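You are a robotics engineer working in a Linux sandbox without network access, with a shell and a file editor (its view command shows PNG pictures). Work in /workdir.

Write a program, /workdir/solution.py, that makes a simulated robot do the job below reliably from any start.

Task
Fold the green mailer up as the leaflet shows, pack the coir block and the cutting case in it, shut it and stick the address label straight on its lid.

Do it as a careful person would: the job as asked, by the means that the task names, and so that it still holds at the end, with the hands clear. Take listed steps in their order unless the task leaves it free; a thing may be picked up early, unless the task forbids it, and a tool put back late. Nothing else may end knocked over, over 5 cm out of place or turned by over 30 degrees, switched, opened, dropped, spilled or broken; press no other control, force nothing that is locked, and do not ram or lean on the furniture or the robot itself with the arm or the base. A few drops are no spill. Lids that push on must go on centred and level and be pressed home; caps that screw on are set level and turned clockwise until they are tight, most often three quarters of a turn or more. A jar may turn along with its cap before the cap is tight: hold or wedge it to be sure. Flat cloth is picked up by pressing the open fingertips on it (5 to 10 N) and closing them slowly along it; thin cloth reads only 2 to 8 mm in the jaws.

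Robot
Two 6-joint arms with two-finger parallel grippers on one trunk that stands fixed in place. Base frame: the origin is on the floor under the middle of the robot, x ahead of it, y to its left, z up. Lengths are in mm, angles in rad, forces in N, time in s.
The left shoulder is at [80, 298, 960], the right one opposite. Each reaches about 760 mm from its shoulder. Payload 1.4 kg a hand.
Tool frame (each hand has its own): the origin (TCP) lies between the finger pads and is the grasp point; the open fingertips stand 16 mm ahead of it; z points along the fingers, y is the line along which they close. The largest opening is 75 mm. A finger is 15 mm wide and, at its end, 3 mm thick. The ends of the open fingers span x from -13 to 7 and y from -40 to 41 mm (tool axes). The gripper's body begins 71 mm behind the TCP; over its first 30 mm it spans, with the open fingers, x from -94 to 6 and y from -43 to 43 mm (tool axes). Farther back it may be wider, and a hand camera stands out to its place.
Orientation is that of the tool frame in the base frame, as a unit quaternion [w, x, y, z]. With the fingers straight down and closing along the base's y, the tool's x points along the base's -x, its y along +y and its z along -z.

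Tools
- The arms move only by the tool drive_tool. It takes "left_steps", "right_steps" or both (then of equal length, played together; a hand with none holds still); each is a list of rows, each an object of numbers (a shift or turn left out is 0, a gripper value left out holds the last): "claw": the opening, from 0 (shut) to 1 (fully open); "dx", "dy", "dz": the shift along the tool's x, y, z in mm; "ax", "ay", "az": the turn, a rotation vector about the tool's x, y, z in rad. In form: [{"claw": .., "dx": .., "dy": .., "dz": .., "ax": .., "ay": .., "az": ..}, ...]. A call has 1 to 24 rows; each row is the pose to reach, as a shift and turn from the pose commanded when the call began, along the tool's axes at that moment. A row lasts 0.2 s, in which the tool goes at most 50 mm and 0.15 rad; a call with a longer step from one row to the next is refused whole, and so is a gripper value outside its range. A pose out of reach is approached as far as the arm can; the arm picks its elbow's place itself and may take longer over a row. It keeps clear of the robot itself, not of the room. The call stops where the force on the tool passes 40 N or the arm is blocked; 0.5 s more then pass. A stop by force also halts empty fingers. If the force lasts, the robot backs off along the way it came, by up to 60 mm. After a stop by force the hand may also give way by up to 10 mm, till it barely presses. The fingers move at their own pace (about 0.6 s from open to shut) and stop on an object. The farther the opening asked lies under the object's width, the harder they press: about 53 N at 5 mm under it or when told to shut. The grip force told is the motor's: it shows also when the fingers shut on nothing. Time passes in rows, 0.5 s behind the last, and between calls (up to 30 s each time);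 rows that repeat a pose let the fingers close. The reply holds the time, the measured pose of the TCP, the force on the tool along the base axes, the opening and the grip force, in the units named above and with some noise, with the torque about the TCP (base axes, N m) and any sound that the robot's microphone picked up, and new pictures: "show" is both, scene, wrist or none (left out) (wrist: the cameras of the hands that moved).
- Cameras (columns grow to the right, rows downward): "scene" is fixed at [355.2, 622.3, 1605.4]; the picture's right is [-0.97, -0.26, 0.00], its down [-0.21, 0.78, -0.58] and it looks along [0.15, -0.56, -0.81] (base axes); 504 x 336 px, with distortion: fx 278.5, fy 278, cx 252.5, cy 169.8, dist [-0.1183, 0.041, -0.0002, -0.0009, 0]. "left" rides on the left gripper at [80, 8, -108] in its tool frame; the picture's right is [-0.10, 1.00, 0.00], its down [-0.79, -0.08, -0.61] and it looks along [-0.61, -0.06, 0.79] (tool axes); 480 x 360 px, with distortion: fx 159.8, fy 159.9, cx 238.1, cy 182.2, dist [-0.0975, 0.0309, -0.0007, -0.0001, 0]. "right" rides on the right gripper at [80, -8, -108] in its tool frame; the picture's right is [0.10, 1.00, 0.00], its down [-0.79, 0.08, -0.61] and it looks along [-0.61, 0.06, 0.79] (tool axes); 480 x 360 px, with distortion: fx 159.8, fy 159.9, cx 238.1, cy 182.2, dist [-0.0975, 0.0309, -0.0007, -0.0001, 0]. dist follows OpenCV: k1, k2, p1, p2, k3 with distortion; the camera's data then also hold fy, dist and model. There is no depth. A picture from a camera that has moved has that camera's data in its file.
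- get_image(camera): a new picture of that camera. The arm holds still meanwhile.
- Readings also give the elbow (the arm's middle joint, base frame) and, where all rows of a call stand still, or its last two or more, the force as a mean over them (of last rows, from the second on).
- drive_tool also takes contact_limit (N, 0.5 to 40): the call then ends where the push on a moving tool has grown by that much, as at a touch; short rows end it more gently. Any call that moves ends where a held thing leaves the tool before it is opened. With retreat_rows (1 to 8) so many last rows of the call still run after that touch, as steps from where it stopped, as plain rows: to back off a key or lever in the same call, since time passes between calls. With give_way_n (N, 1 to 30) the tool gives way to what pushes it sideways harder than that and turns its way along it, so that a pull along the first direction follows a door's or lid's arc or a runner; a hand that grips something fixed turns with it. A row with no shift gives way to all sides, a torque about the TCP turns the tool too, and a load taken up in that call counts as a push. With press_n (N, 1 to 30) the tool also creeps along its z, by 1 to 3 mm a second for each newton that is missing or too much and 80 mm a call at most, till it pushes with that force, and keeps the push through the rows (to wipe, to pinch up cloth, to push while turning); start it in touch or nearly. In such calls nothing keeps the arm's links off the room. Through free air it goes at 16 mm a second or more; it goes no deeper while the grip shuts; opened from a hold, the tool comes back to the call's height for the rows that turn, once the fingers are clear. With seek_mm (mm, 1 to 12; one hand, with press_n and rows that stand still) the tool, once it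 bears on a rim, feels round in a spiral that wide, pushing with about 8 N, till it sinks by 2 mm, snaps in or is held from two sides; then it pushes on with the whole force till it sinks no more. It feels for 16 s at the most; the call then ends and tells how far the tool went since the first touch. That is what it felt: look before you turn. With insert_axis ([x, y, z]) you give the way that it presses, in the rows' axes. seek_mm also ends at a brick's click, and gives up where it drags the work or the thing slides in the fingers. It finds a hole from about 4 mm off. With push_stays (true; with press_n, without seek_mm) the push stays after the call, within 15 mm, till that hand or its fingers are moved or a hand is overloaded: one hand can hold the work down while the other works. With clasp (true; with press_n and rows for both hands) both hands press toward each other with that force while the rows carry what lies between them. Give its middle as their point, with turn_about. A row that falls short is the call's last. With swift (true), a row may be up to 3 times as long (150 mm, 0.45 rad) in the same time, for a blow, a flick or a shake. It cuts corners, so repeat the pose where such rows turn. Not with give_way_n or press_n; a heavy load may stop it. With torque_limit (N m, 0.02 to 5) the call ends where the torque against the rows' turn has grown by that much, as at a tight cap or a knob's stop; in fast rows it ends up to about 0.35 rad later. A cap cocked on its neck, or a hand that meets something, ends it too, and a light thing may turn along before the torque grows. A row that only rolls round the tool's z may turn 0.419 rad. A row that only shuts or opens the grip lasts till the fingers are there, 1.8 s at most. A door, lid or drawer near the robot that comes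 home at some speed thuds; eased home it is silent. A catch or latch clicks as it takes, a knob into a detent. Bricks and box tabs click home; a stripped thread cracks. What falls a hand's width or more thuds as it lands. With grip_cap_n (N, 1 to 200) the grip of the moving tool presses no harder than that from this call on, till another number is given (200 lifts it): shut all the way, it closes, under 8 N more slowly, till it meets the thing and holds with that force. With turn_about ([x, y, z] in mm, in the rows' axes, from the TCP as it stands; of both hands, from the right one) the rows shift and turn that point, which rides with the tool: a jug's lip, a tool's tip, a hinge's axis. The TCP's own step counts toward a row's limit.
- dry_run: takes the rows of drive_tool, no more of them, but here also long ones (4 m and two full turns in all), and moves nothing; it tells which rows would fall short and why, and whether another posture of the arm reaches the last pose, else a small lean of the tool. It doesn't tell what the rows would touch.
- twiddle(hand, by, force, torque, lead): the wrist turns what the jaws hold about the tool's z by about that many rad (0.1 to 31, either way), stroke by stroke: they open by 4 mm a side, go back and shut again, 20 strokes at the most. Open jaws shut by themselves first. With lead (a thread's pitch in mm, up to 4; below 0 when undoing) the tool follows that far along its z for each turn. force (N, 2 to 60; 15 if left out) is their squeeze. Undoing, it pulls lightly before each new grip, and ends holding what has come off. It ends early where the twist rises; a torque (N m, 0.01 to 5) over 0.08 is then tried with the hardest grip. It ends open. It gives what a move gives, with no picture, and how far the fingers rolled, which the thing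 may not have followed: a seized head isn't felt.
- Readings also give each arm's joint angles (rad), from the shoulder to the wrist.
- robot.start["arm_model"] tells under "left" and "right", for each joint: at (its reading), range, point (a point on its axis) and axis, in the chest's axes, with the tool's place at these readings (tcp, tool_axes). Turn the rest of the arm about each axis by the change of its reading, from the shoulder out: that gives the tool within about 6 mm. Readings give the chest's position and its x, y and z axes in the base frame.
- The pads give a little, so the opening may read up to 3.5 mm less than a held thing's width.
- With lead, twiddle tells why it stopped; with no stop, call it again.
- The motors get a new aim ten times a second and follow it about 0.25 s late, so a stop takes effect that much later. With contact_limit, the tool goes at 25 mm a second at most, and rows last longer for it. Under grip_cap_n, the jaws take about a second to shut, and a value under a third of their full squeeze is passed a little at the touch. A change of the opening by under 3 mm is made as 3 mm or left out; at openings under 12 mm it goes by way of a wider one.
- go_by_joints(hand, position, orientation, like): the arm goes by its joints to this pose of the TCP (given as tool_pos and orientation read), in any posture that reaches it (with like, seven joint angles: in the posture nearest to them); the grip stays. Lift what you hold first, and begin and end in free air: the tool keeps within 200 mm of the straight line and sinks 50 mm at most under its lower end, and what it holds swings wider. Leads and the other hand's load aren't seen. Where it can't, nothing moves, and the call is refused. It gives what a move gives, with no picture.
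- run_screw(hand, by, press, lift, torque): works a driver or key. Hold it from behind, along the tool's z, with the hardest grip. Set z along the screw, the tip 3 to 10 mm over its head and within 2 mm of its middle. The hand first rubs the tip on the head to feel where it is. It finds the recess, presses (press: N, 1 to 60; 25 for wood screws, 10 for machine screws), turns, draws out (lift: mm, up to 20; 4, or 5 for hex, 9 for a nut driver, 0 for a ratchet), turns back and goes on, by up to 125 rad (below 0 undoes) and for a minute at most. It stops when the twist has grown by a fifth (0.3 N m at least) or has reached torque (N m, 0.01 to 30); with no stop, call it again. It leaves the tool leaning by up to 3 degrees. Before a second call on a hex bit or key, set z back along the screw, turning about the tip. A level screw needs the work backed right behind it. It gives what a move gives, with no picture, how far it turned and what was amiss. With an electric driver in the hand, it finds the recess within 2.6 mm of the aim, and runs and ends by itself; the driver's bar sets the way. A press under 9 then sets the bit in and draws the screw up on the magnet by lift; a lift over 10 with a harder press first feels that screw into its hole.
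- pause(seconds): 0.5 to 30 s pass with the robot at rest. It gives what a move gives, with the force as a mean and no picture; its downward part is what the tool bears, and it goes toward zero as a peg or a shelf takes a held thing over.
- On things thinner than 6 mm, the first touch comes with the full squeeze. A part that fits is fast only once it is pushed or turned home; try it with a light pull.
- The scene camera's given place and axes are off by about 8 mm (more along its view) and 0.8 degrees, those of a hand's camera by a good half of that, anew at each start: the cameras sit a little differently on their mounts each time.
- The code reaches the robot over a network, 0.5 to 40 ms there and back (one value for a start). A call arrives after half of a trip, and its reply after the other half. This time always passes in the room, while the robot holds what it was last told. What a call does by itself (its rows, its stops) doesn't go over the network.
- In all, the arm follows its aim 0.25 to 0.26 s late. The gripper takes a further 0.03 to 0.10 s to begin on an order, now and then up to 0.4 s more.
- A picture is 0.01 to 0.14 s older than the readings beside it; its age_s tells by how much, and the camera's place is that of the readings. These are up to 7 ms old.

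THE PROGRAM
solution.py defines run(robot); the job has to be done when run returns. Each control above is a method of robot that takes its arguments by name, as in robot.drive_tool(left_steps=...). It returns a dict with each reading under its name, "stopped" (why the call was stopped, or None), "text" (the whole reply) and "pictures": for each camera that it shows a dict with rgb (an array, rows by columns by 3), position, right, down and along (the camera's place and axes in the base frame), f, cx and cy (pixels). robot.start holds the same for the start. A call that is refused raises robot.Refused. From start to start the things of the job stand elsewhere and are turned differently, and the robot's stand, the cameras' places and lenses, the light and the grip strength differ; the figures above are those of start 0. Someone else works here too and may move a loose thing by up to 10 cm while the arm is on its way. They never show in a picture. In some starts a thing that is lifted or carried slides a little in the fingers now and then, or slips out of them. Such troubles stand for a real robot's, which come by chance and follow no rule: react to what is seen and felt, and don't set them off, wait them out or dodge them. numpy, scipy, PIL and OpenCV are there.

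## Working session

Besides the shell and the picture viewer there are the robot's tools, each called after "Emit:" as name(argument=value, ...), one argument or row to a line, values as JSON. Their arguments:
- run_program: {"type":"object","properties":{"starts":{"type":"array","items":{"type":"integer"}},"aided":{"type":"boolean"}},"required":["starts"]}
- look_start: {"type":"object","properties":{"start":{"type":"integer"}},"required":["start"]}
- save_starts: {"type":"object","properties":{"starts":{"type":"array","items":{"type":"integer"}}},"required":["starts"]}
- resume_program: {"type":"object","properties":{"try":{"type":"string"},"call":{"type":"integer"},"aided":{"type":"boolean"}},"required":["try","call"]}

Start 0 reads:
time_s: 0.0
left_tool_pos: [292.7, 268.4, 1018.4]
left_orientation: [0.003, 0.001, 1.0, 0.007]
left_contact_force: [0.4, -0.2, 0.7]
left_wrist_torque: [0.06, -0.01, -0.01]
left_width: 74.9
left_grasp_force: 0.1
left_joint angles: [0.122, 0.028, 0.0, 1.644, 1.464, 1.585, 0.12]
left_elbow: [86.9, 297.0, 1223.8]
right_tool_pos: [273.1, -13.0, 950.3]
right_orientation: [0.003, -0.003, 1.0, 0.002]
right_contact_force: [-0.5, 0.5, 0.0]
right_wrist_torque: [-0.03, -0.01, -0.01]
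right_width: 74.9
right_grasp_force: 0.1
right_joint angles: [0.841, 0.438, 0.0, 1.405, 1.292, 1.571, 0.836]
right_elbow: [147.9, -202.2, 1199.0]
chest position: [-0.2, 0.1, 960.0]
chest axes: [[1.0, -0.0004, 0.0], [0.0004, 1.0, 0.0], [0.0, 0.0, 1.0]]
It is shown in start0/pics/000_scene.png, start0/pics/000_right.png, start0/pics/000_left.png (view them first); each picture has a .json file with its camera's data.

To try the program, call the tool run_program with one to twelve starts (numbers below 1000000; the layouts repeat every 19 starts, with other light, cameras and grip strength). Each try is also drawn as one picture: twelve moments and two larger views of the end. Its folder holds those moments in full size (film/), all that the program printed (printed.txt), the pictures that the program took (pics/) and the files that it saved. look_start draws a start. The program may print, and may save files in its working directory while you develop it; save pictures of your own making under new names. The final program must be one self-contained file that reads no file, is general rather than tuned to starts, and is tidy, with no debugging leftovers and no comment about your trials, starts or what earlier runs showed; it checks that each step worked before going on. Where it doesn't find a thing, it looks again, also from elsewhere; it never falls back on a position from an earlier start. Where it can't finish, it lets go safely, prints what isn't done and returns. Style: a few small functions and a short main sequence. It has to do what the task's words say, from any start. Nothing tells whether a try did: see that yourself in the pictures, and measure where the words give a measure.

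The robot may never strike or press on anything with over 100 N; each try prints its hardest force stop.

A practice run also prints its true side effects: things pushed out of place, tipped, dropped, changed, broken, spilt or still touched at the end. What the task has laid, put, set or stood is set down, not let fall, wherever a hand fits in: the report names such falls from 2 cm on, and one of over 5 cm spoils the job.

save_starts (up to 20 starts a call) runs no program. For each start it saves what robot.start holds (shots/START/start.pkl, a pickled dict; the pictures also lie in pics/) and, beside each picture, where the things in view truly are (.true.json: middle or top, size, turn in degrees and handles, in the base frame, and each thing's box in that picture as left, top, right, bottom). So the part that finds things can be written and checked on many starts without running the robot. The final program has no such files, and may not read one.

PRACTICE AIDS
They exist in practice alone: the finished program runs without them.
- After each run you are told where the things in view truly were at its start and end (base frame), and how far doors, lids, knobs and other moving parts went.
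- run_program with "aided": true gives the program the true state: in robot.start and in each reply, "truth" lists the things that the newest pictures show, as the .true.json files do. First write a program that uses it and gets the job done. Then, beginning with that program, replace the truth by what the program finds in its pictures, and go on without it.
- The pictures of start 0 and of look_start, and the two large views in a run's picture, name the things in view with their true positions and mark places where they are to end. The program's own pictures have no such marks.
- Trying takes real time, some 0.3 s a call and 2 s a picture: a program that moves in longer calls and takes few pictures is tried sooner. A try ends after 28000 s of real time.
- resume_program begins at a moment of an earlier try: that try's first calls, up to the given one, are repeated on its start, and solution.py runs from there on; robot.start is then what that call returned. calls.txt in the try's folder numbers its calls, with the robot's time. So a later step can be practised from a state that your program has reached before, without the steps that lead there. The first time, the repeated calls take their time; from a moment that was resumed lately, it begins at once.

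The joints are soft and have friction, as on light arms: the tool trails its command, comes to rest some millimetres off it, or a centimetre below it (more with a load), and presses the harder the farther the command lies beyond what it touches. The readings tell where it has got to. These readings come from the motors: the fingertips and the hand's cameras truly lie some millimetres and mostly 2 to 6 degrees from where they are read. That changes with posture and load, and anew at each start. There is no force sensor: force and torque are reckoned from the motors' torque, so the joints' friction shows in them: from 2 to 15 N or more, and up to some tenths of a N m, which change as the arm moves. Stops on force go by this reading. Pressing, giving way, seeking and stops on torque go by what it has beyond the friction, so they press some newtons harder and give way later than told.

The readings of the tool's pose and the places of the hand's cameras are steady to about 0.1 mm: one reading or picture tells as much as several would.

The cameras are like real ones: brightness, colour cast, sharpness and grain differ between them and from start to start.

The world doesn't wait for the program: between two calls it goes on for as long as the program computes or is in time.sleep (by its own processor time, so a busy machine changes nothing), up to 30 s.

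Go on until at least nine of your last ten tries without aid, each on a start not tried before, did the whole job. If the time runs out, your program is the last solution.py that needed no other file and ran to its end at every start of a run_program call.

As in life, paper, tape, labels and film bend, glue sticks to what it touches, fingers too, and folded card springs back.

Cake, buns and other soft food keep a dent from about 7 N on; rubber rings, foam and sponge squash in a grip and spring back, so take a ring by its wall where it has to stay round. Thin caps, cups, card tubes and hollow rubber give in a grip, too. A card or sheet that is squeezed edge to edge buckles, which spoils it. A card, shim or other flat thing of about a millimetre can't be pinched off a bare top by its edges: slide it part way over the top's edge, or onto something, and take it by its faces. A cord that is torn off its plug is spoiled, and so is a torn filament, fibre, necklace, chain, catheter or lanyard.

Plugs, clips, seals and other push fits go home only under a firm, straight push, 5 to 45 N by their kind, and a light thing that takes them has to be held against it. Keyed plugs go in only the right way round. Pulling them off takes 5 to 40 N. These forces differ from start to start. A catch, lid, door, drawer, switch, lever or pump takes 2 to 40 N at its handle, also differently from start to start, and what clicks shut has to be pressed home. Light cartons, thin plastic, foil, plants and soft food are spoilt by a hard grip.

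```bash
cd /workdir; ls -laR . | head -50; for f in start0/pics/*.json; do echo $f; cat $f; echo; done; nproc; free -g; python3 -V
```

```text
.:
total 16
drwxr-xr-x  4 agent agent 4096 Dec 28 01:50 .
drwxr-xr-x 22 root  root  4096 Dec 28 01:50 ..
drwxr-xr-x  2 agent agent 4096 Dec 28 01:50 pics
drwxr-xr-x  3 agent agent 4096 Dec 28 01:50 start0

./pics:
total 8
drwxr-xr-x 2 agent agent 4096 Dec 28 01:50 .
drwxr-xr-x 4 agent agent 4096 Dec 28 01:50 ..

./start0:
total 12
drwxr-xr-x 3 agent agent 4096 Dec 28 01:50 .
drwxr-xr-x 4 agent agent 4096 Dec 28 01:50 ..
drwxr-xr-x 2 agent agent 4096 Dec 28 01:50 pics

./start0/pics:
total 772
drwxr-xr-x 2 agent agent   4096 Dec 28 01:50 .
drwxr-xr-x 3 agent agent   4096 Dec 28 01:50 ..
-rw-r--r-- 1 agent agent    274 Jan  1  1970 000_left.json
-rw-r--r-- 1 agent agent 254621 Jan  1  1970 000_left.png
-rw-r--r-- 1 agent agent    275 Jan  1  1970 000_right.json
-rw-r--r-- 1 agent agent 235573 Jan  1  1970 000_right.png
-rw-r--r-- 1 agent agent    274 Jan  1  1970 000_scene.json
-rw-r--r-- 1 agent agent 271794 Jan  1  1970 000_scene.png
start0/pics/000_left.json
{"position": [212.1, 275.8, 1125.2], "right": [0.0987, 0.995, 0.0154], "down": [0.7816, -0.087, 0.6177], "along": [0.616, -0.0489, -0.7863], "f": 159.8, "cx": 238.1, "cy": 182.2, "fy": 159.9, "dist": [-0.0975, 0.0309, -0.0007, -0.0001, 0], "model": "radial", "age_s": 0.027}
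start0/pics/000_right.json
{"position": [194.3, -22.3, 1058.1], "right": [-0.1031, 0.9946, 0.0047], "down": [0.783, 0.0782, 0.6171], "along": [0.6134, 0.0672, -0.7869], "f": 159.8, "cx": 238.1, "cy": 182.2, "fy": 159.9, "dist": [-0.0975, 0.0309, -0.0007, -0.0001, 0], "model": "radial", "age_s": 0.037}
start0/pics/000_scene.json
{"position": [355.2, 622.3, 1605.4], "right": [-0.9657, -0.2596, 0.0], "down": [-0.2107, 0.7839, -0.584], "along": [0.1516, -0.564, -0.8117], "f": 278.5, "cx": 252.5, "cy": 169.8, "fy": 278.0, "dist": [-0.1183, 0.041, -0.0002, -0.0009, 0], "model": "radial", "age_s": 0.037}
2
               total        used        free      shared  buff/cache   available
Mem:               3           0           3           0           0           3
Swap:              0           0           0
Python 3.13.15
```

View /workdir/start0/pics/000_scene.png

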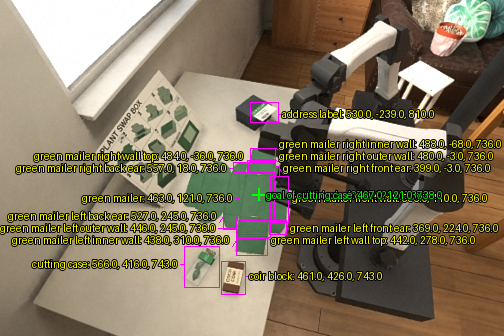

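View /workdir/start0/pics/000_right.png

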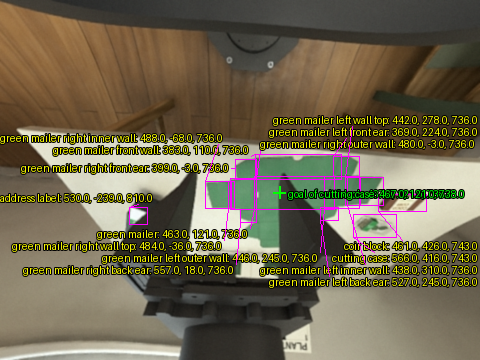

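View /workdir/start0/pics/000_left.png

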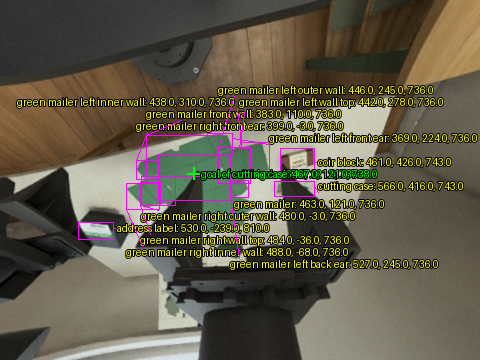

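Emit:
save_starts(
  starts=[0,1,2,3,4,5,6,7,8,9,10,11,12,13,14,15,16,17,18],
)

```text
shots/0: start.pkl, pics/000_scene.true.json, pics/000_right.true.json, pics/000_left.true.json
shots/1: start.pkl, pics/000_scene.true.json, pics/000_right.true.json, pics/000_left.true.json
shots/2: start.pkl, pics/000_scene.true.json, pics/000_right.true.json, pics/000_left.true.json
shots/3: start.pkl, pics/000_scene.true.json, pics/000_right.true.json, pics/000_left.true.json
shots/4: start.pkl, pics/000_scene.true.json, pics/000_right.true.json, pics/000_left.true.json
shots/5: start.pkl, pics/000_scene.true.json, pics/000_right.true.json, pics/000_left.true.json
shots/6: start.pkl, pics/000_scene.true.json, pics/000_right.true.json, pics/000_left.true.json
shots/7: start.pkl, pics/000_scene.true.json, pics/000_right.true.json, pics/000_left.true.json
shots/8: start.pkl, pics/000_scene.true.json, pics/000_right.true.json, pics/000_left.true.json
shots/9: start.pkl, pics/000_scene.true.json, pics/000_right.true.json, pics/000_left.true.json
shots/10: start.pkl, pics/000_scene.true.json, pics/000_right.true.json, pics/000_left.true.json
shots/11: start.pkl, pics/000_scene.true.json, pics/000_right.true.json, pics/000_left.true.json
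shots/12: start.pkl, pics/000_scene.true.json, pics/000_right.true.json, pics/000_left.true.json
shots/13: start.pkl, pics/000_scene.true.json, pics/000_right.true.json, pics/000_left.true.json
shots/14: start.pkl, pics/000_scene.true.json, pics/000_right.true.json, pics/000_left.true.json
shots/15: start.pkl, pics/000_scene.true.json, pics/000_right.true.json, pics/000_left.true.json
shots/16: start.pkl, pics/000_scene.true.json, pics/000_right.true.json, pics/000_left.true.json
shots/17: start.pkl, pics/000_scene.true.json, pics/000_right.true.json, pics/000_left.true.json
shots/18: start.pkl, pics/000_scene.true.json, pics/000_right.true.json, pics/000_left.true.json
```

```bash
cd /workdir; ls -la shots/0 shots/0/pics; cat shots/0/pics/000_scene.true.json; echo; python3 -c "
import pickle,pprint
s=pickle.load(open('shots/0/start.pkl','rb'))
for k,v in s.items():
    if k=='pictures':
        for c,p in v.items(): print(c,{a:(b if a!='rgb' else b.shape) for a,b in p.items()})
    else: print(k, repr(v))
"; pip list 2>/dev/null
```

```text
shots/0:
total 1528
drwxr-xr-x  3 agent agent    4096 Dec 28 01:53 .
drwxr-xr-x 21 agent agent    4096 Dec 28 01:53 ..
drwxr-xr-x  2 agent agent    4096 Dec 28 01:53 pics
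-rw-r--r--  1 agent agent 1549862 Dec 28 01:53 start.pkl

shots/0/pics:
total 720
drwxr-xr-x 2 agent agent   4096 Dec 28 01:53 .
drwxr-xr-x 3 agent agent   4096 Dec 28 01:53 ..
-rw-r--r-- 1 agent agent    274 Jan  1  1970 000_left.json
-rw-r--r-- 1 agent agent 236751 Jan  1  1970 000_left.png
-rw-r--r-- 1 agent agent   3409 Jan  1  1970 000_left.true.json
-rw-r--r-- 1 agent agent    275 Jan  1  1970 000_right.json
-rw-r--r-- 1 agent agent 212470 Jan  1  1970 000_right.png
-rw-r--r-- 1 agent agent   3439 Jan  1  1970 000_right.true.json
-rw-r--r-- 1 agent agent    274 Jan  1  1970 000_scene.json
-rw-r--r-- 1 agent agent 253414 Jan  1  1970 000_scene.png
-rw-r--r-- 1 agent agent   3439 Jan  1  1970 000_scene.true.json
{"time_s": 0.0, "things": [{"name": "green mailer", "centre": [463.0, 121.0, 736.0], "size": [191.0, 103.0, 3.0], "yaw": -82.0, "tilt": 0, "foot_top_z": [735.0, 738.0], "box": [239, 172, 274, 220]}, {"name": "coir block", "centre": [461.0, 426.0, 743.0], "size": [90.0, 50.0, 17.0], "yaw": -86.0, "tilt": 0, "foot_top_z": [735.0, 752.0], "box": [221, 261, 245, 294]}, {"name": "green mailer inside", "top": [467.0, 121.0, 738.0], "size": [147.0, 76.0], "yaw": -82.0}, {"name": "cutting case", "centre": [566.0, 416.0, 743.0], "size": [120.0, 48.0, 17.0], "yaw": 76.0, "tilt": 0, "foot_top_z": [735.0, 752.0], "box": [184, 246, 219, 287]}, {"name": "address label", "centre": [530.0, -239.0, 810.0], "size": [100.0, 70.0, 0.0], "yaw": -115.0, "tilt": 0, "foot_top_z": [810.0, 811.0], "box": [250, 102, 278, 122]}, {"name": "green mailer right front ear", "centre": [399.0, -3.0, 736.0], "handles": [[405.0, -20.0, 736.0]], "moves": "turns", "axis": [-0.99, -0.13, 0.0], "pivot": [394.0, 19.0, 736.0], "now": -0.0, "shut_open": [90.0, 0.0], "box": [275, 166, 279, 176]}, {"name":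 "green mailer front wall", "centre": [383.0, 110.0, 736.0], "moves": "turns", "axis": [-0.13, 0.99, 0.0], "pivot": [412.0, 114.0, 736.0], "now": 0.0, "shut_open": [90.0, 0.0], "box": [270, 176, 288, 222]}, {"name": "green mailer right outer wall", "centre": [480.0, -3.0, 736.0], "moves": "turns", "axis": [-0.99, -0.13, 0.0], "pivot": [476.0, 26.0, 736.0], "now": -0.0, "shut_open": [90.0, 0.0], "box": [247, 160, 275, 175]}, {"name": "green mailer left front ear", "centre": [369.0, 224.0, 736.0], "handles": [[371.0, 242.0, 736.0]], "moves": "turns", "axis": [0.99, 0.13, 0.0], "pivot": [370.0, 202.0, 736.0], "now": -0.0, "shut_open": [90.0, 0.0], "box": [269, 220, 286, 234]}, {"name": "green mailer right wall top", "centre": [484.0, -36.0, 736.0], "moves": "turns", "axis": [-0.99, -0.13, 0.0], "pivot": [484.0, -32.0, 736.0], "now": -0.0, "shut_open": [90.0, 0.0], "box": [250, 159, 274, 163]}, {"name": "green mailer right inner wall", "centre": [488.0, -68.0, 736.0], "handles": [[491.0, -89.0, 736.0]], "moves": "turns", "axis": [-0.99, -0.13, 0.0], "pivot": [484.0, -39.0, 736.0], "now": -0.0, "shut_open": [90.0, 0.0], "box": [250, 148, 275, 162]}, {"name": "green mailer left wall top", "centre": [442.0, 278.0, 736.0], "moves": "turns", "axis": [0.99, 0.13, 0.0], "pivot": [443.0, 274.0, 736.0], "now": -0.0, "shut_open": [90.0, 0.0], "box": [237, 233, 267, 238]}, {"name": "green mailer left inner wall", "centre": [438.0, 310.0, 736.0], "handles": [[435.0, 331.0, 736.0]], "moves": "turns", "axis": [0.99, 0.13, 0.0], "pivot": [442.0, 281.0, 736.0], "now": -0.0, "shut_open": [90.0, 0.0], "box": [236, 235, 267, 255]}, {"name": "green mailer left outer wall", "centre": [446.0, 245.0, 736.0], "moves": "turns", "axis": [0.99, 0.13, 0.0], "pivot": [450.0, 216.0, 736.0], "now": -0.0,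 "shut_open": [90.0, 0.0], "box": [236, 217, 270, 237]}, {"name": "green mailer right back ear", "centre": [557.0, 18.0, 736.0], "handles": [[556.0, 0.0, 736.0]], "moves": "turns", "axis": [-0.99, -0.13, 0.0], "pivot": [556.0, 40.0, 736.0], "now": 0.0, "shut_open": [90.0, 0.0], "box": [233, 162, 248, 172]}, {"name": "green mailer left back ear", "centre": [527.0, 245.0, 736.0], "handles": [[521.0, 262.0, 736.0]], "moves": "turns", "axis": [0.99, 0.13, 0.0], "pivot": [532.0, 223.0, 736.0], "now": 0.0, "shut_open": [90.0, 0.0], "box": [223, 215, 239, 229]}]}
stopped None
text 'time_s: 0.0\nleft_tool_pos: [292.7, 268.4, 1018.4]\nleft_orientation: [0.003, 0.001, 1.0, 0.007]\nleft_contact_force: [0.4, -0.2, 0.7]\nleft_wrist_torque: [0.06, -0.01, -0.01]\nleft_width: 74.9\nleft_grasp_force: 0.1\nleft_joint angles: [0.122, 0.028, 0.0, 1.644, 1.464, 1.585, 0.12]\nleft_elbow: [86.9, 297.0, 1223.8]\nright_tool_pos: [273.1, -13.0, 950.3]\nright_orientation: [0.003, -0.003, 1.0, 0.002]\nright_contact_force: [-0.5, 0.5, 0.0]\nright_wrist_torque: [-0.03, -0.01, -0.01]\nright_width: 74.9\nright_grasp_force: 0.1\nright_joint angles: [0.841, 0.438, 0.0, 1.405, 1.292, 1.571, 0.836]\nright_elbow: [147.9, -202.2, 1199.0]\nchest position: [-0.2, 0.1, 960.0]\nchest axes: [[1.0, -0.0004, 0.0], [0.0004, 1.0, 0.0], [0.0, 0.0, 1.0]]'
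time_s 0.0
left_tool_pos [292.7, 268.4, 1018.4]
left_orientation [0.003, 0.001, 1.0, 0.007]
left_contact_force [0.4, -0.2, 0.7]
left_wrist_torque [0.06, -0.01, -0.01]
left_width 74.9
left_grasp_force 0.1
left_joint angles [0.122, 0.028, 0.0, 1.644, 1.464, 1.585, 0.12]
left_elbow [86.9, 297.0, 1223.8]
right_tool_pos [273.1, -13.0, 950.3]
right_orientation [0.003, -0.003, 1.0, 0.002]
right_contact_force [-0.5, 0.5, 0.0]
right_wrist_torque [-0.03, -0.01, -0.01]
right_width 74.9
right_grasp_force 0.1
right_joint angles [0.841, 0.438, 0.0, 1.405, 1.292, 1.571, 0.836]
right_elbow [147.9, -202.2, 1199.0]
chest position [-0.2, 0.1, 960.0]
chest axes [[1.0, -0.0004, 0.0], [0.0004, 1.0, 0.0], [0.0, 0.0, 1.0]]
scene {'position': array([ 355.2,  622.3, 1605.4]), 'right': array([-0.9657, -0.2596,  0.    ]), 'down': array([-0.2107,  0.7839, -0.584 ]), 'along': array([ 0.1516, -0.564 , -0.8117]), 'f': 278.5, 'cx': 252.5, 'cy': 169.8, 'fy': 278.0, 'dist': array([-0.1183,  0.041 , -0.0002, -0.0009,  0.    ]), 'model': 'radial', 'age_s': 0.037, 'rgb': (336, 504, 3)}
right {'position': array([ 194.3,  -22.3, 1058.1]), 'right': array([-0.1031,  0.9946,  0.0047]), 'down': array([0.783 , 0.0782, 0.6171]), 'along': array([ 0.6134,  0.0672, -0.7869]), 'f': 159.8, 'cx': 238.1, 'cy': 182.2, 'fy': 159.9, 'dist': array([-0.0975,  0.0309, -0.0007, -0.0001,  0.    ]), 'model': 'radial', 'age_s': 0.037, 'rgb': (360, 480, 3)}
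left {'position': array([ 212.1,  275.8, 1125.2]), 'right': array([0.0987, 0.995 , 0.0154]), 'down': array([ 0.7816, -0.087 ,  0.6177]), 'along': array([ 0.616 , -0.0489, -0.7863]), 'f': 159.8, 'cx': 238.1, 'cy': 182.2, 'fy': 159.9, 'dist': array([-0.0975,  0.0309, -0.0007, -0.0001,  0.    ]), 'model': 'radial', 'age_s': 0.027, 'rgb': (360, 480, 3)}
arm_model {'left': {'at': [0.12182, 0.0274, 0.0, 1.6441, 1.46416, 1.58476, 0.12025], 'range': [[-2.58309, 3.01942], [-1.53589, 2.05949], [0.0, 0.0], [0.03491, 3.05433], [-1.53589, 1.53589], [0.03491, 3.10669], [-2.05949, 2.05949]], 'point': [[60.0, 300.0, -40.9], [79.8, 297.5, 0.0], [79.8, 297.5, 0.0], [87.0, 296.7, 263.9], [335.0, 266.3, 299.0], [374.6, 261.5, 225.2], [335.7, 266.8, 189.7]], 'axis': [[0.0, 0.0, -1.0], [0.1214, 0.9926, 0.0], [0.0, 0.0, 0.0], [0.1214, 0.9926, 0.0], [0.1214, 0.9926, 0.0], [0.9926, -0.1214, 0.0061], [-0.0077, -0.0132, 0.9999]], 'slides': [False, False, False, False, False, False, False], 'tcp': [292.7, 268.6, 58.4], 'tool_axes': [[-1.0, 0.0015, -0.0077], [0.0014, 0.9999, 0.0132], [0.0077, 0.0132, -0.9999]]}, 'right': {'at': [0.8409, 0.43808, 0.0, 1.40534, 1.29189, 1.57149, 0.83549], 'range': [[-2.58309, 3.01942], [-1.53589, 2.05949], [0.0, 0.0], [0.03491, 3.05433], [-1.53589, 1.53589], [0.03491, 3.10669], [-2.05949, 2.05949]], 'point': [[60.0, -300.0, -40.9], [73.3, -285.1, 0.0], [73.3, -285.1, 0.0], [148.0, -201.6, 239.1], [316.1, -13.7, 230.9], [342.7, 16.0, 157.2], [316.6, -13.2, 121.6]], 'axis': [[0.0, 0.0, 1.0], [-0.7453, 0.6667, 0.0], [0.0, 0.0, 0.0], [-0.7453, 0.6667, 0.0], [-0.7453, 0.6667, 0.0], [-0.6667, -0.7453, -0.0064], [0.0047, 0.0043, -1.0]], 'slides': [False, False, False, False, False, False, False], 'tcp': [273.2, -12.9, -9.6], 'tool_axes': [[-1.0, -0.0054, -0.0048], [-0.0055,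 1.0, 0.0043], [0.0047, 0.0043, -1.0]]}}
```

```bash
cd /workdir; mkdir -p tmp; python3 -c "
import cv2
im=cv2.imread('shots/0/pics/000_scene.png')
cv2.imwrite('tmp/a.png',cv2.resize(im[50:320,80:330],None,fx=4.5,fy=4.5,interpolation=cv2.INTER_CUBIC))
im=cv2.imread('shots/0/pics/000_right.png')
cv2.imwrite('tmp/b.png',cv2.resize(im,None,fx=2.5,fy=2.5,interpolation=cv2.INTER_CUBIC))
import numpy as np
ims=[cv2.imread(f'shots/{i}/pics/000_scene.png') for i in range(19)]
ims.append(ims[0]*0)
cv2.imwrite('tmp/c.png',np.vstack([np.hstack(ims[i*4:i*4+4]) for i in range(5)]))
"
```

```text
(no output)
```

View /workdir/tmp/a.png

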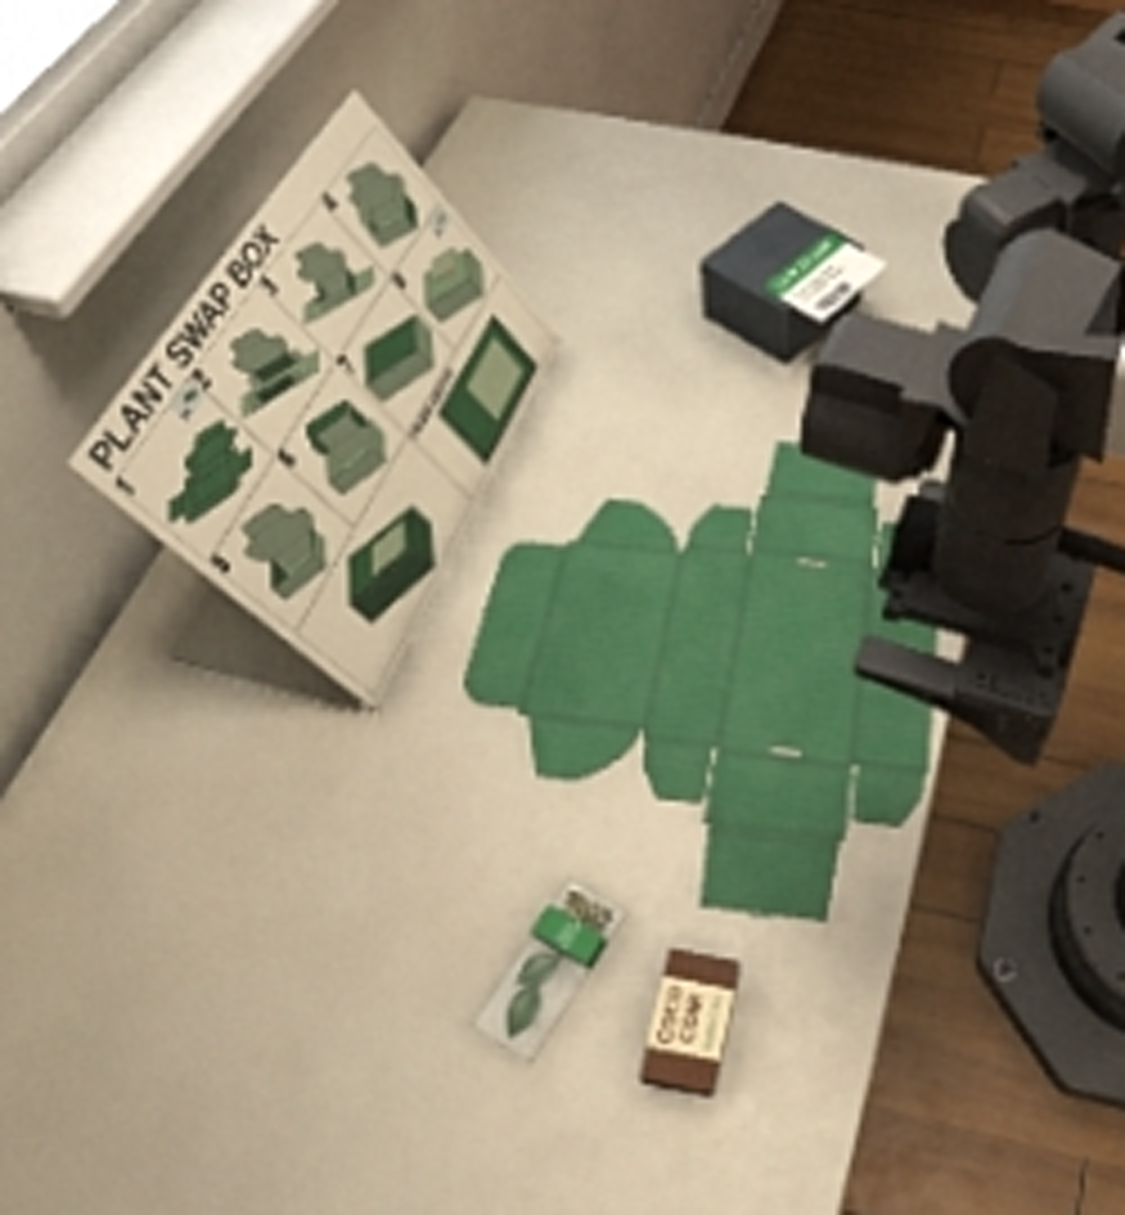

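View /workdir/tmp/b.png

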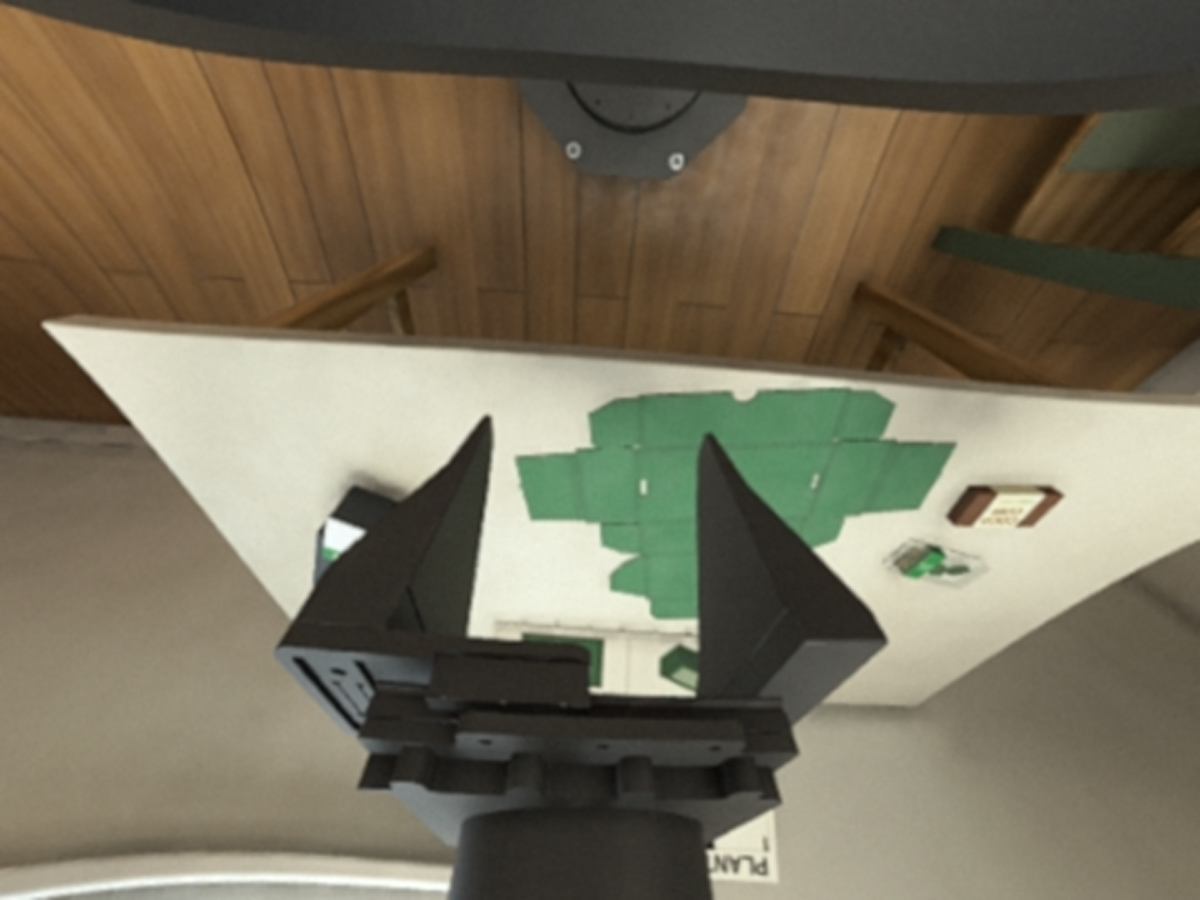

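View /workdir/tmp/c.png

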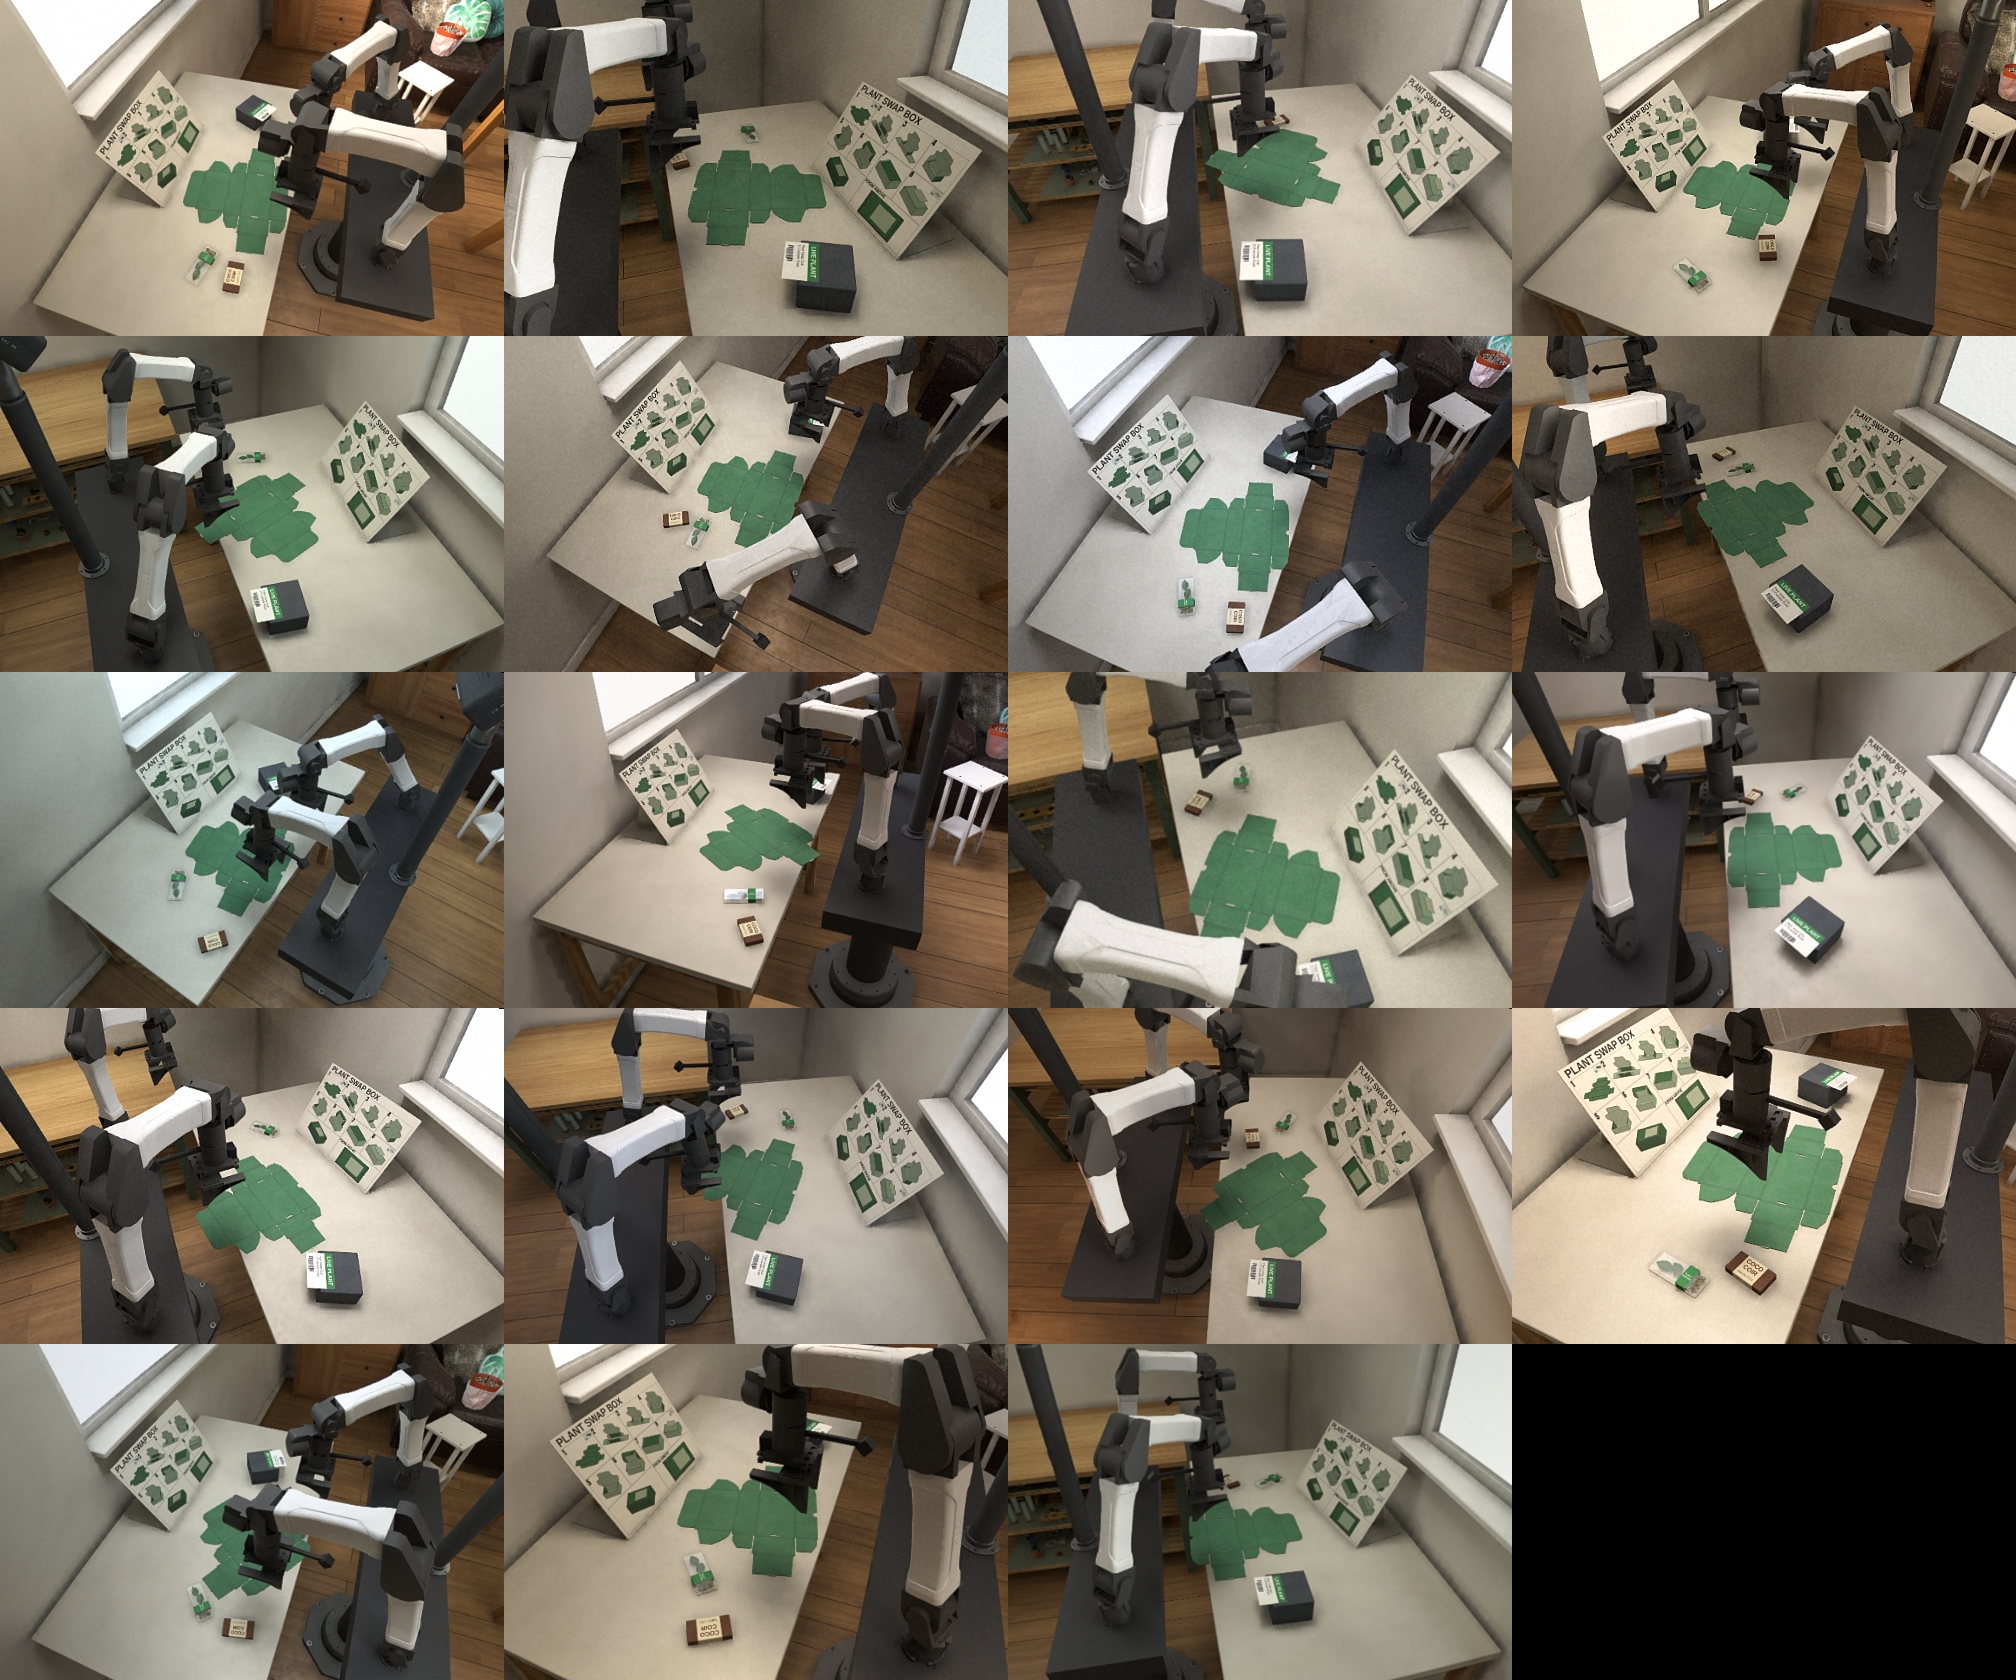

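```bash
cd /workdir; python3 -c "
import json,pickle
for i in range(19):
    T={}
    for c in ['scene','left','right']:
        for t in json.load(open(f'shots/{i}/pics/000_{c}.true.json'))['things']: T[t['name']]=t
    s=pickle.load(open(f'shots/{i}/start.pkl','rb'))
    o=f'{i} '
    for n in ['green mailer','coir block','cutting case','address label']:
        t=T.get(n)
        o+= f\"{n[:4]} {[int(x) for x in t['centre']]} {[int(x) for x in t['size']]} {t['yaw']:.0f} | \" if t else n+' none | '
    fw=T.get('green mailer front wall')
    import numpy as np
    d=np.array(T['green mailer']['centre'])-np.array(fw['centre'])
    print(o, 'liddir',round(np.degrees(np.arctan2(d[1],d[0]))))
    print('    ',s['scene']['position'] if 'scene' in s else s['pictures']['scene']['position'], s['chest position'], s['left_tool_pos'], s['right_tool_pos'], len(T))
names=set()
for i in range(19):
    for c in ['scene','left','right']:
        for t in json.load(open(f'shots/{i}/pics/000_{c}.true.json'))['things']: names.add(t['name'])
print(names)
"
```

```text
0 gree [463, 121, 736] [191, 103, 3] -82 | coir [461, 426, 743] [90, 50, 17] -86 | cutt [566, 416, 743] [120, 48, 17] 76 | addr [530, -239, 810] [100, 70, 0] -115 |  liddir 8
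     [ 355.2  622.3 1605.4] [-0.2, 0.1, 960.0] [292.7, 268.4, 1018.4] [273.1, -13.0, 950.3] 16
1 gree [459, 185, 736] [191, 103, 3] -107 | coir [328, 377, 743] [90, 50, 17] 101 | cutt [597, 492, 743] [120, 48, 17] -92 | addr [519, -181, 810] [100, 70, 0] -115 |  liddir -17
     [ 295.5 -636.9 1356.6] [0.0, -0.0, 960.1] [273.4, 350.5, 1024.0] [271.5, 27.5, 977.8] 16
2 gree [387, 83, 736] [191, 103, 3] -36 | coir [473, 383, 743] [90, 50, 17] -163 | cutt [344, 350, 743] [120, 48, 17] -178 | addr [283, -281, 810] [100, 70, 0] -100 |  liddir 54
     [ 224.6 -703.  1426.1] [-0.0, -0.0, 960.0] [341.8, 303.5, 950.9] [274.1, -18.7, 950.5] 16
3 gree [493, 11, 736] [191, 103, 3] -86 | coir [382, 246, 743] [90, 50, 17] 113 | cutt [548, 414, 743] [120, 48, 17] -24 | addr [489, -334, 810] [100, 70, 0] -73 |  liddir 4
     [ 138.2 1006.6 1674.8] [0.1, -0.3, 960.1] [326.0, 226.4, 990.2] [314.7, -110.0, 950.9] 16
4 gree [491, 171, 736] [191, 103, 3] -161 | coir [415, 470, 743] [90, 50, 17] 130 | cutt [574, 413, 743] [120, 48, 17] 163 | addr [378, -250, 810] [100, 70, 0] -98 |  liddir -70
     [ 149.  -762.5 1805.4] [-0.2, -0.0, 959.9] [352.0, 355.7, 949.9] [272.5, 17.2, 951.5] 16
5 gree [384, 103, 736] [191, 103, 3] -84 | coir [635, 342, 743] [90, 50, 17] -144 | cutt [537, 347, 743] [120, 48, 17] 96 | addr [350, -298, 810] [100, 70, 0] -76 |  liddir 6
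     [ 167.7  647.7 1702. ] [0.0, -0.0, 960.0] [261.5, 584.5, 950.4] [269.4, -51.8, 985.7] 16
6 gree [459, 78, 736] [191, 103, 3] -75 | coir [420, 384, 743] [90, 50, 17] 107 | cutt [588, 373, 743] [120, 48, 17] -63 | addr [423, -266, 810] [100, 70, 0] -103 |  liddir 15
     [ 253.1  618.4 1680.8] [-0.0, 0.0, 960.2] [262.6, 584.6, 950.9] [269.3, -44.0, 951.2] 16
7 gree [480, 72, 736] [191, 103, 3] -80 | coir [536, 462, 743] [90, 50, 17] 24 | cutt [569, 329, 743] [120, 48, 17] 177 | addr [472, -315, 810] [100, 70, 0] -74 |  liddir 10
     [ 273.5 -694.1 1484.1] [-0.1, 0.0, 960.0] [224.0, 507.1, 1022.0] [268.2, -56.0, 974.6] 16
8 gree [422, 158, 736] [191, 103, 3] -81 | coir [365, 491, 743] [90, 50, 17] 52 | cutt [599, 391, 743] [120, 48, 17] 122 | addr [529, -189, 810] [100, 70, 0] -125 |  liddir 9
     [   6.5  809.8 1903.2] [-0.1, -0.1, 960.0] [281.3, 278.7, 973.4] [271.2, 23.6, 951.2] 16
9 gree [451, -16, 736] [191, 103, 3] -31 | coir [349, 460, 743] [90, 50, 17] 127 | cutt [415, 337, 743] [120, 48, 17] 20 | addr [329, -313, 810] [100, 70, 0] -102 |  liddir 59
     [  69.2 1149.7 1596.3] [-0.0, 0.1, 960.0] [279.9, 182.4, 1024.7] [270.7, -44.0, 985.5] 16
10 gree [379, 11, 736] [191, 103, 3] -122 | coir [319, 303, 743] [90, 50, 17] 48 | cutt [476, 376, 743] [120, 48, 17] 69 | addr [463, -340, 810] [100, 70, 0] -95 |  liddir -32
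     [ 281.  -537.5 1662.1] [0.1, 0.0, 960.1] [336.3, 209.1, 986.5] [283.7, -429.3, 993.1] 16
11 gree [405, 69, 736] [191, 103, 3] -94 | coir [408, 389, 743] [90, 50, 17] 51 | cutt [583, 403, 743] [120, 48, 17] 32 | addr [457, -289, 810] [100, 70, 0] -53 |  liddir -4
     [ 343.3 -663.2 1479.4] [-0.1, 0.0, 959.9] [305.9, 248.0, 1025.6] [264.8, -61.7, 1004.9] 16Traceback (most recent call last):
  File "<string>", line 14, in <module>
    d=np.array(T['green mailer']['centre'])-np.array(fw['centre'])
                                                     ~~^^^^^^^^^^
TypeError: 'NoneType' object is not subscriptable
```

```bash
cd /workdir; python3 -c "
import json,pickle
import numpy as np
for i in range(12,19):
    T={}
    for c in ['scene','left','right']:
        for t in json.load(open(f'shots/{i}/pics/000_{c}.true.json'))['things']: T[t['name']]=t
    s=pickle.load(open(f'shots/{i}/start.pkl','rb'))
    o=f'{i} '
    for n in ['green mailer','coir block','cutting case','address label']:
        t=T.get(n)
        o+= f\"{n[:4]} {[int(x) for x in t['centre']]} {[int(x) for x in t['size']]} {t['yaw']:.0f} | \" if t else n+' none | '
    fw=T.get('green mailer front wall')
    if fw: d=np.array(T['green mailer']['centre'])-np.array(fw['centre'])
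    else: d=[1,0]; print(list(T))
    print(o, 'liddir',round(np.degrees(np.arctan2(d[1],d[0]))))
    print('    ',s['scene']['position'] if 'scene' in s else s['pictures']['scene']['position'], s['chest position'], s['left_tool_pos'], s['right_tool_pos'], len(T))
names=set()
for i in range(19):
    for c in ['scene','left','right']:
        for t in json.load(open(f'shots/{i}/pics/000_{c}.true.json'))['things']: names.add(t['name'])
print(names)
for i in range(19):
    s=pickle.load(open(f'shots/{i}/start.pkl','rb'))
    print(i,[(c,s['pictures'][c]['f'],s['pictures'][c]['rgb'].shape[:2]) for c in s['pictures']])
"
```

```text
['green mailer', 'coir block', 'green mailer inside', 'cutting case', 'address label', 'green mailer tuck flap', 'green mailer left lid wing', 'green mailer lid', 'green mailer back wall', 'green mailer left back ear', 'green mailer right lid wing', 'green mailer right back ear', 'green mailer left outer wall', 'green mailer left wall top', 'green mailer left inner wall', 'green mailer right outer wall']
12 gree [511, 2, 736] [191, 103, 3] 100 | coir [403, 390, 743] [90, 50, 17] -118 | cutt [617, 352, 743] [120, 48, 17] 128 | addr [502, -316, 810] [100, 70, 0] -115 |  liddir 0
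     [ 217.6 -584.  1557.7] [-0.1, -0.0, 960.2] [238.1, 489.4, 987.6] [259.3, -90.3, 1002.0] 16
['green mailer', 'coir block', 'green mailer inside', 'cutting case', 'address label', 'green mailer left lid wing', 'green mailer left back ear', 'green mailer right lid wing', 'green mailer left inner wall', 'green mailer left wall top', 'green mailer tuck flap', 'green mailer left outer wall', 'green mailer lid', 'green mailer right back ear', 'green mailer back wall', 'green mailer left front ear']
13 gree [500, 85, 736] [191, 103, 3] 61 | coir [432, 473, 743] [90, 50, 17] 22 | cutt [640, 396, 743] [120, 48, 17] 90 | addr [433, -247, 810] [100, 70, 0] -113 |  liddir 0
     [ 393.9 -500.1 1613.6] [-0.1, 0.1, 960.1] [346.5, 280.0, 987.4] [269.8, -22.8, 951.1] 16
14 gree [436, -30, 736] [191, 103, 3] -145 | coir [404, 190, 743] [90, 50, 17] 94 | cutt [535, 277, 743] [120, 48, 17] 58 | addr [434, -366, 810] [100, 70, 0] -96 |  liddir -55
     [ 426.3 -610.7 1653.3] [0.2, -0.1, 960.0] [310.6, 119.7, 994.5] [259.4, -81.9, 995.5] 16
15 gree [359, 78, 736] [191, 103, 3] -86 | coir [344, 369, 743] [90, 50, 17] 162 | cutt [474, 422, 743] [120, 48, 17] -11 | addr [342, -303, 810] [100, 70, 0] -108 |  liddir 4
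     [ 150.   768.6 1401.3] [-0.0, -0.1, 959.9] [342.4, 268.2, 951.1] [385.6, -431.7, 945.4] 16
16 gree [471, 53, 736] [191, 103, 3] -121 | coir [455, 328, 743] [90, 50, 17] 13 | cutt [596, 289, 743] [120, 48, 17] -45 | addr [543, -332, 810] [100, 70, 0] -60 |  liddir -31
     [ 322.1  543.4 1600.7] [-0.1, -0.0, 959.9] [367.5, 214.4, 950.5] [316.2, -103.4, 950.8] 16
17 gree [429, -65, 736] [191, 103, 3] -75 | coir [443, 331, 743] [90, 50, 17] 31 | cutt [530, 200, 743] [120, 48, 17] -46 | addr [409, -416, 810] [100, 70, 0] -103 |  liddir 15
     [ 212.4  681.5 1426.9] [0.2, 0.1, 960.1] [307.4, 129.1, 989.6] [256.9, -467.4, 1016.5] 16
18 gree [359, 109, 736] [191, 103, 3] -92 | coir [431, 440, 743] [90, 50, 17] 115 | cutt [594, 414, 743] [120, 48, 17] -154 | addr [438, -247, 810] [100, 70, 0] -93 |  liddir -1
     [ 255.7 -967.1 1583. ] [-0.0, -0.1, 960.1] [321.5, 354.9, 1005.3] [271.6, -37.0, 950.1] 16
{'address label', 'green mailer right wall top', 'green mailer left front ear', 'green mailer back wall', 'green mailer right back ear', 'green mailer inside', 'green mailer right front ear', 'label feeder', 'green mailer lid', 'green mailer right outer wall', 'green mailer front wall', 'green mailer left lid wing', 'green mailer right inner wall', 'cutting case', 'green mailer right lid wing', 'green mailer tuck flap', 'coir block', 'green mailer left wall top', 'green mailer', 'green mailer left inner wall', 'green mailer left outer wall', 'green mailer left back ear'}
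0 [('scene', 278.5, (336, 504)), ('right', 159.8, (360, 480)), ('left', 159.8, (360, 480))]
1 [('scene', 360.0, (336, 504)), ('right', 159.8, (360, 480)), ('left', 159.8, (360, 480))]
2 [('scene', 329.3, (336, 504)), ('right', 159.8, (360, 480)), ('left', 159.8, (360, 480))]
3 [('scene', 405.8, (336, 504)), ('right', 159.8, (360, 480)), ('left', 159.8, (360, 480))]
4 [('scene', 405.8, (336, 504)), ('right', 159.8, (360, 480)), ('left', 159.8, (360, 480))]
5 [('scene', 303.9, (336, 504)), ('right', 159.8, (360, 480)), ('left', 159.8, (360, 480))]
6 [('scene', 317.3, (336, 504)), ('right', 159.8, (360, 480)), ('left', 159.8, (360, 480))]
7 [('scene', 318.7, (336, 504)), ('right', 159.8, (360, 480)), ('left', 159.8, (360, 480))]
8 [('scene', 384.6, (336, 504)), ('right', 159.8, (360, 480)), ('left', 159.8, (360, 480))]
9 [('scene', 405.8, (336, 504)), ('right', 159.8, (360, 480)), ('left', 159.8, (360, 480))]
10 [('scene', 396.5, (336, 504)), ('right', 159.8, (360, 480)), ('left', 159.8, (360, 480))]
11 [('scene', 310.1, (336, 504)), ('right', 159.8, (360, 480)), ('left', 159.8, (360, 480))]
12 [('scene', 308.7, (336, 504)), ('right', 159.8, (360, 480)), ('left', 159.8, (360, 480))]
13 [('scene', 295.8, (336, 504)), ('right', 159.8, (360, 480)), ('left', 159.8, (360, 480))]
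14 [('scene', 310.8, (336, 504)), ('right', 159.8, (360, 480)), ('left', 159.8, (360, 480))]
15 [('scene', 405.8, (336, 504)), ('right', 159.8, (360, 480)), ('left', 159.8, (360, 480))]
16 [('scene', 293.5, (336, 504)), ('right', 159.8, (360, 480)), ('left', 159.8, (360, 480))]
17 [('scene', 379.0, (336, 504)), ('right', 159.8, (360, 480)), ('left', 159.8, (360, 480))]
18 [('scene', 405.8, (336, 504)), ('right', 159.8, (360, 480)), ('left', 159.8, (360, 480))]
```

Emit:
look_start(
  start=12,
)

```text
time_s: 0.0
left_tool_pos: [238.1, 489.4, 987.6]
left_orientation: [-0.008, -0.003, 1.0, 0.001]
left_contact_force: [0.8, 0.0, 0.5]
left_wrist_torque: [0.01, 0.02, 0.0]
left_width: 74.9
left_grasp_force: 0.0
left_joint angles: [-0.702, 0.086, 0.0, 1.709, 1.358, 1.581, -0.696]
left_elbow: [93.1, 327.1, 1222.8]
right_tool_pos: [259.3, -90.3, 1002.0]
right_orientation: [0.005, -0.001, 1.0, 0.0]
right_contact_force: [-0.6, -0.7, -0.8]
right_wrist_torque: [-0.01, -0.04, 0.01]
right_width: 74.9
right_grasp_force: 0.1
right_joint angles: [0.716, 0.185, 0.0, 1.534, 1.415, 1.578, 0.714]
right_elbow: [111.9, -255.0, 1219.9]
chest position: [-0.1, -0.0, 960.2]
chest axes: [[1.0, -0.0004, 0.0], [0.0004, 1.0, 0.0], [0.0, 0.0, 1.0]]
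pictures: runs/002_start12/pics/000_scene.png, runs/002_start12/pics/000_right.png, runs/002_start12/pics/000_left.png
```

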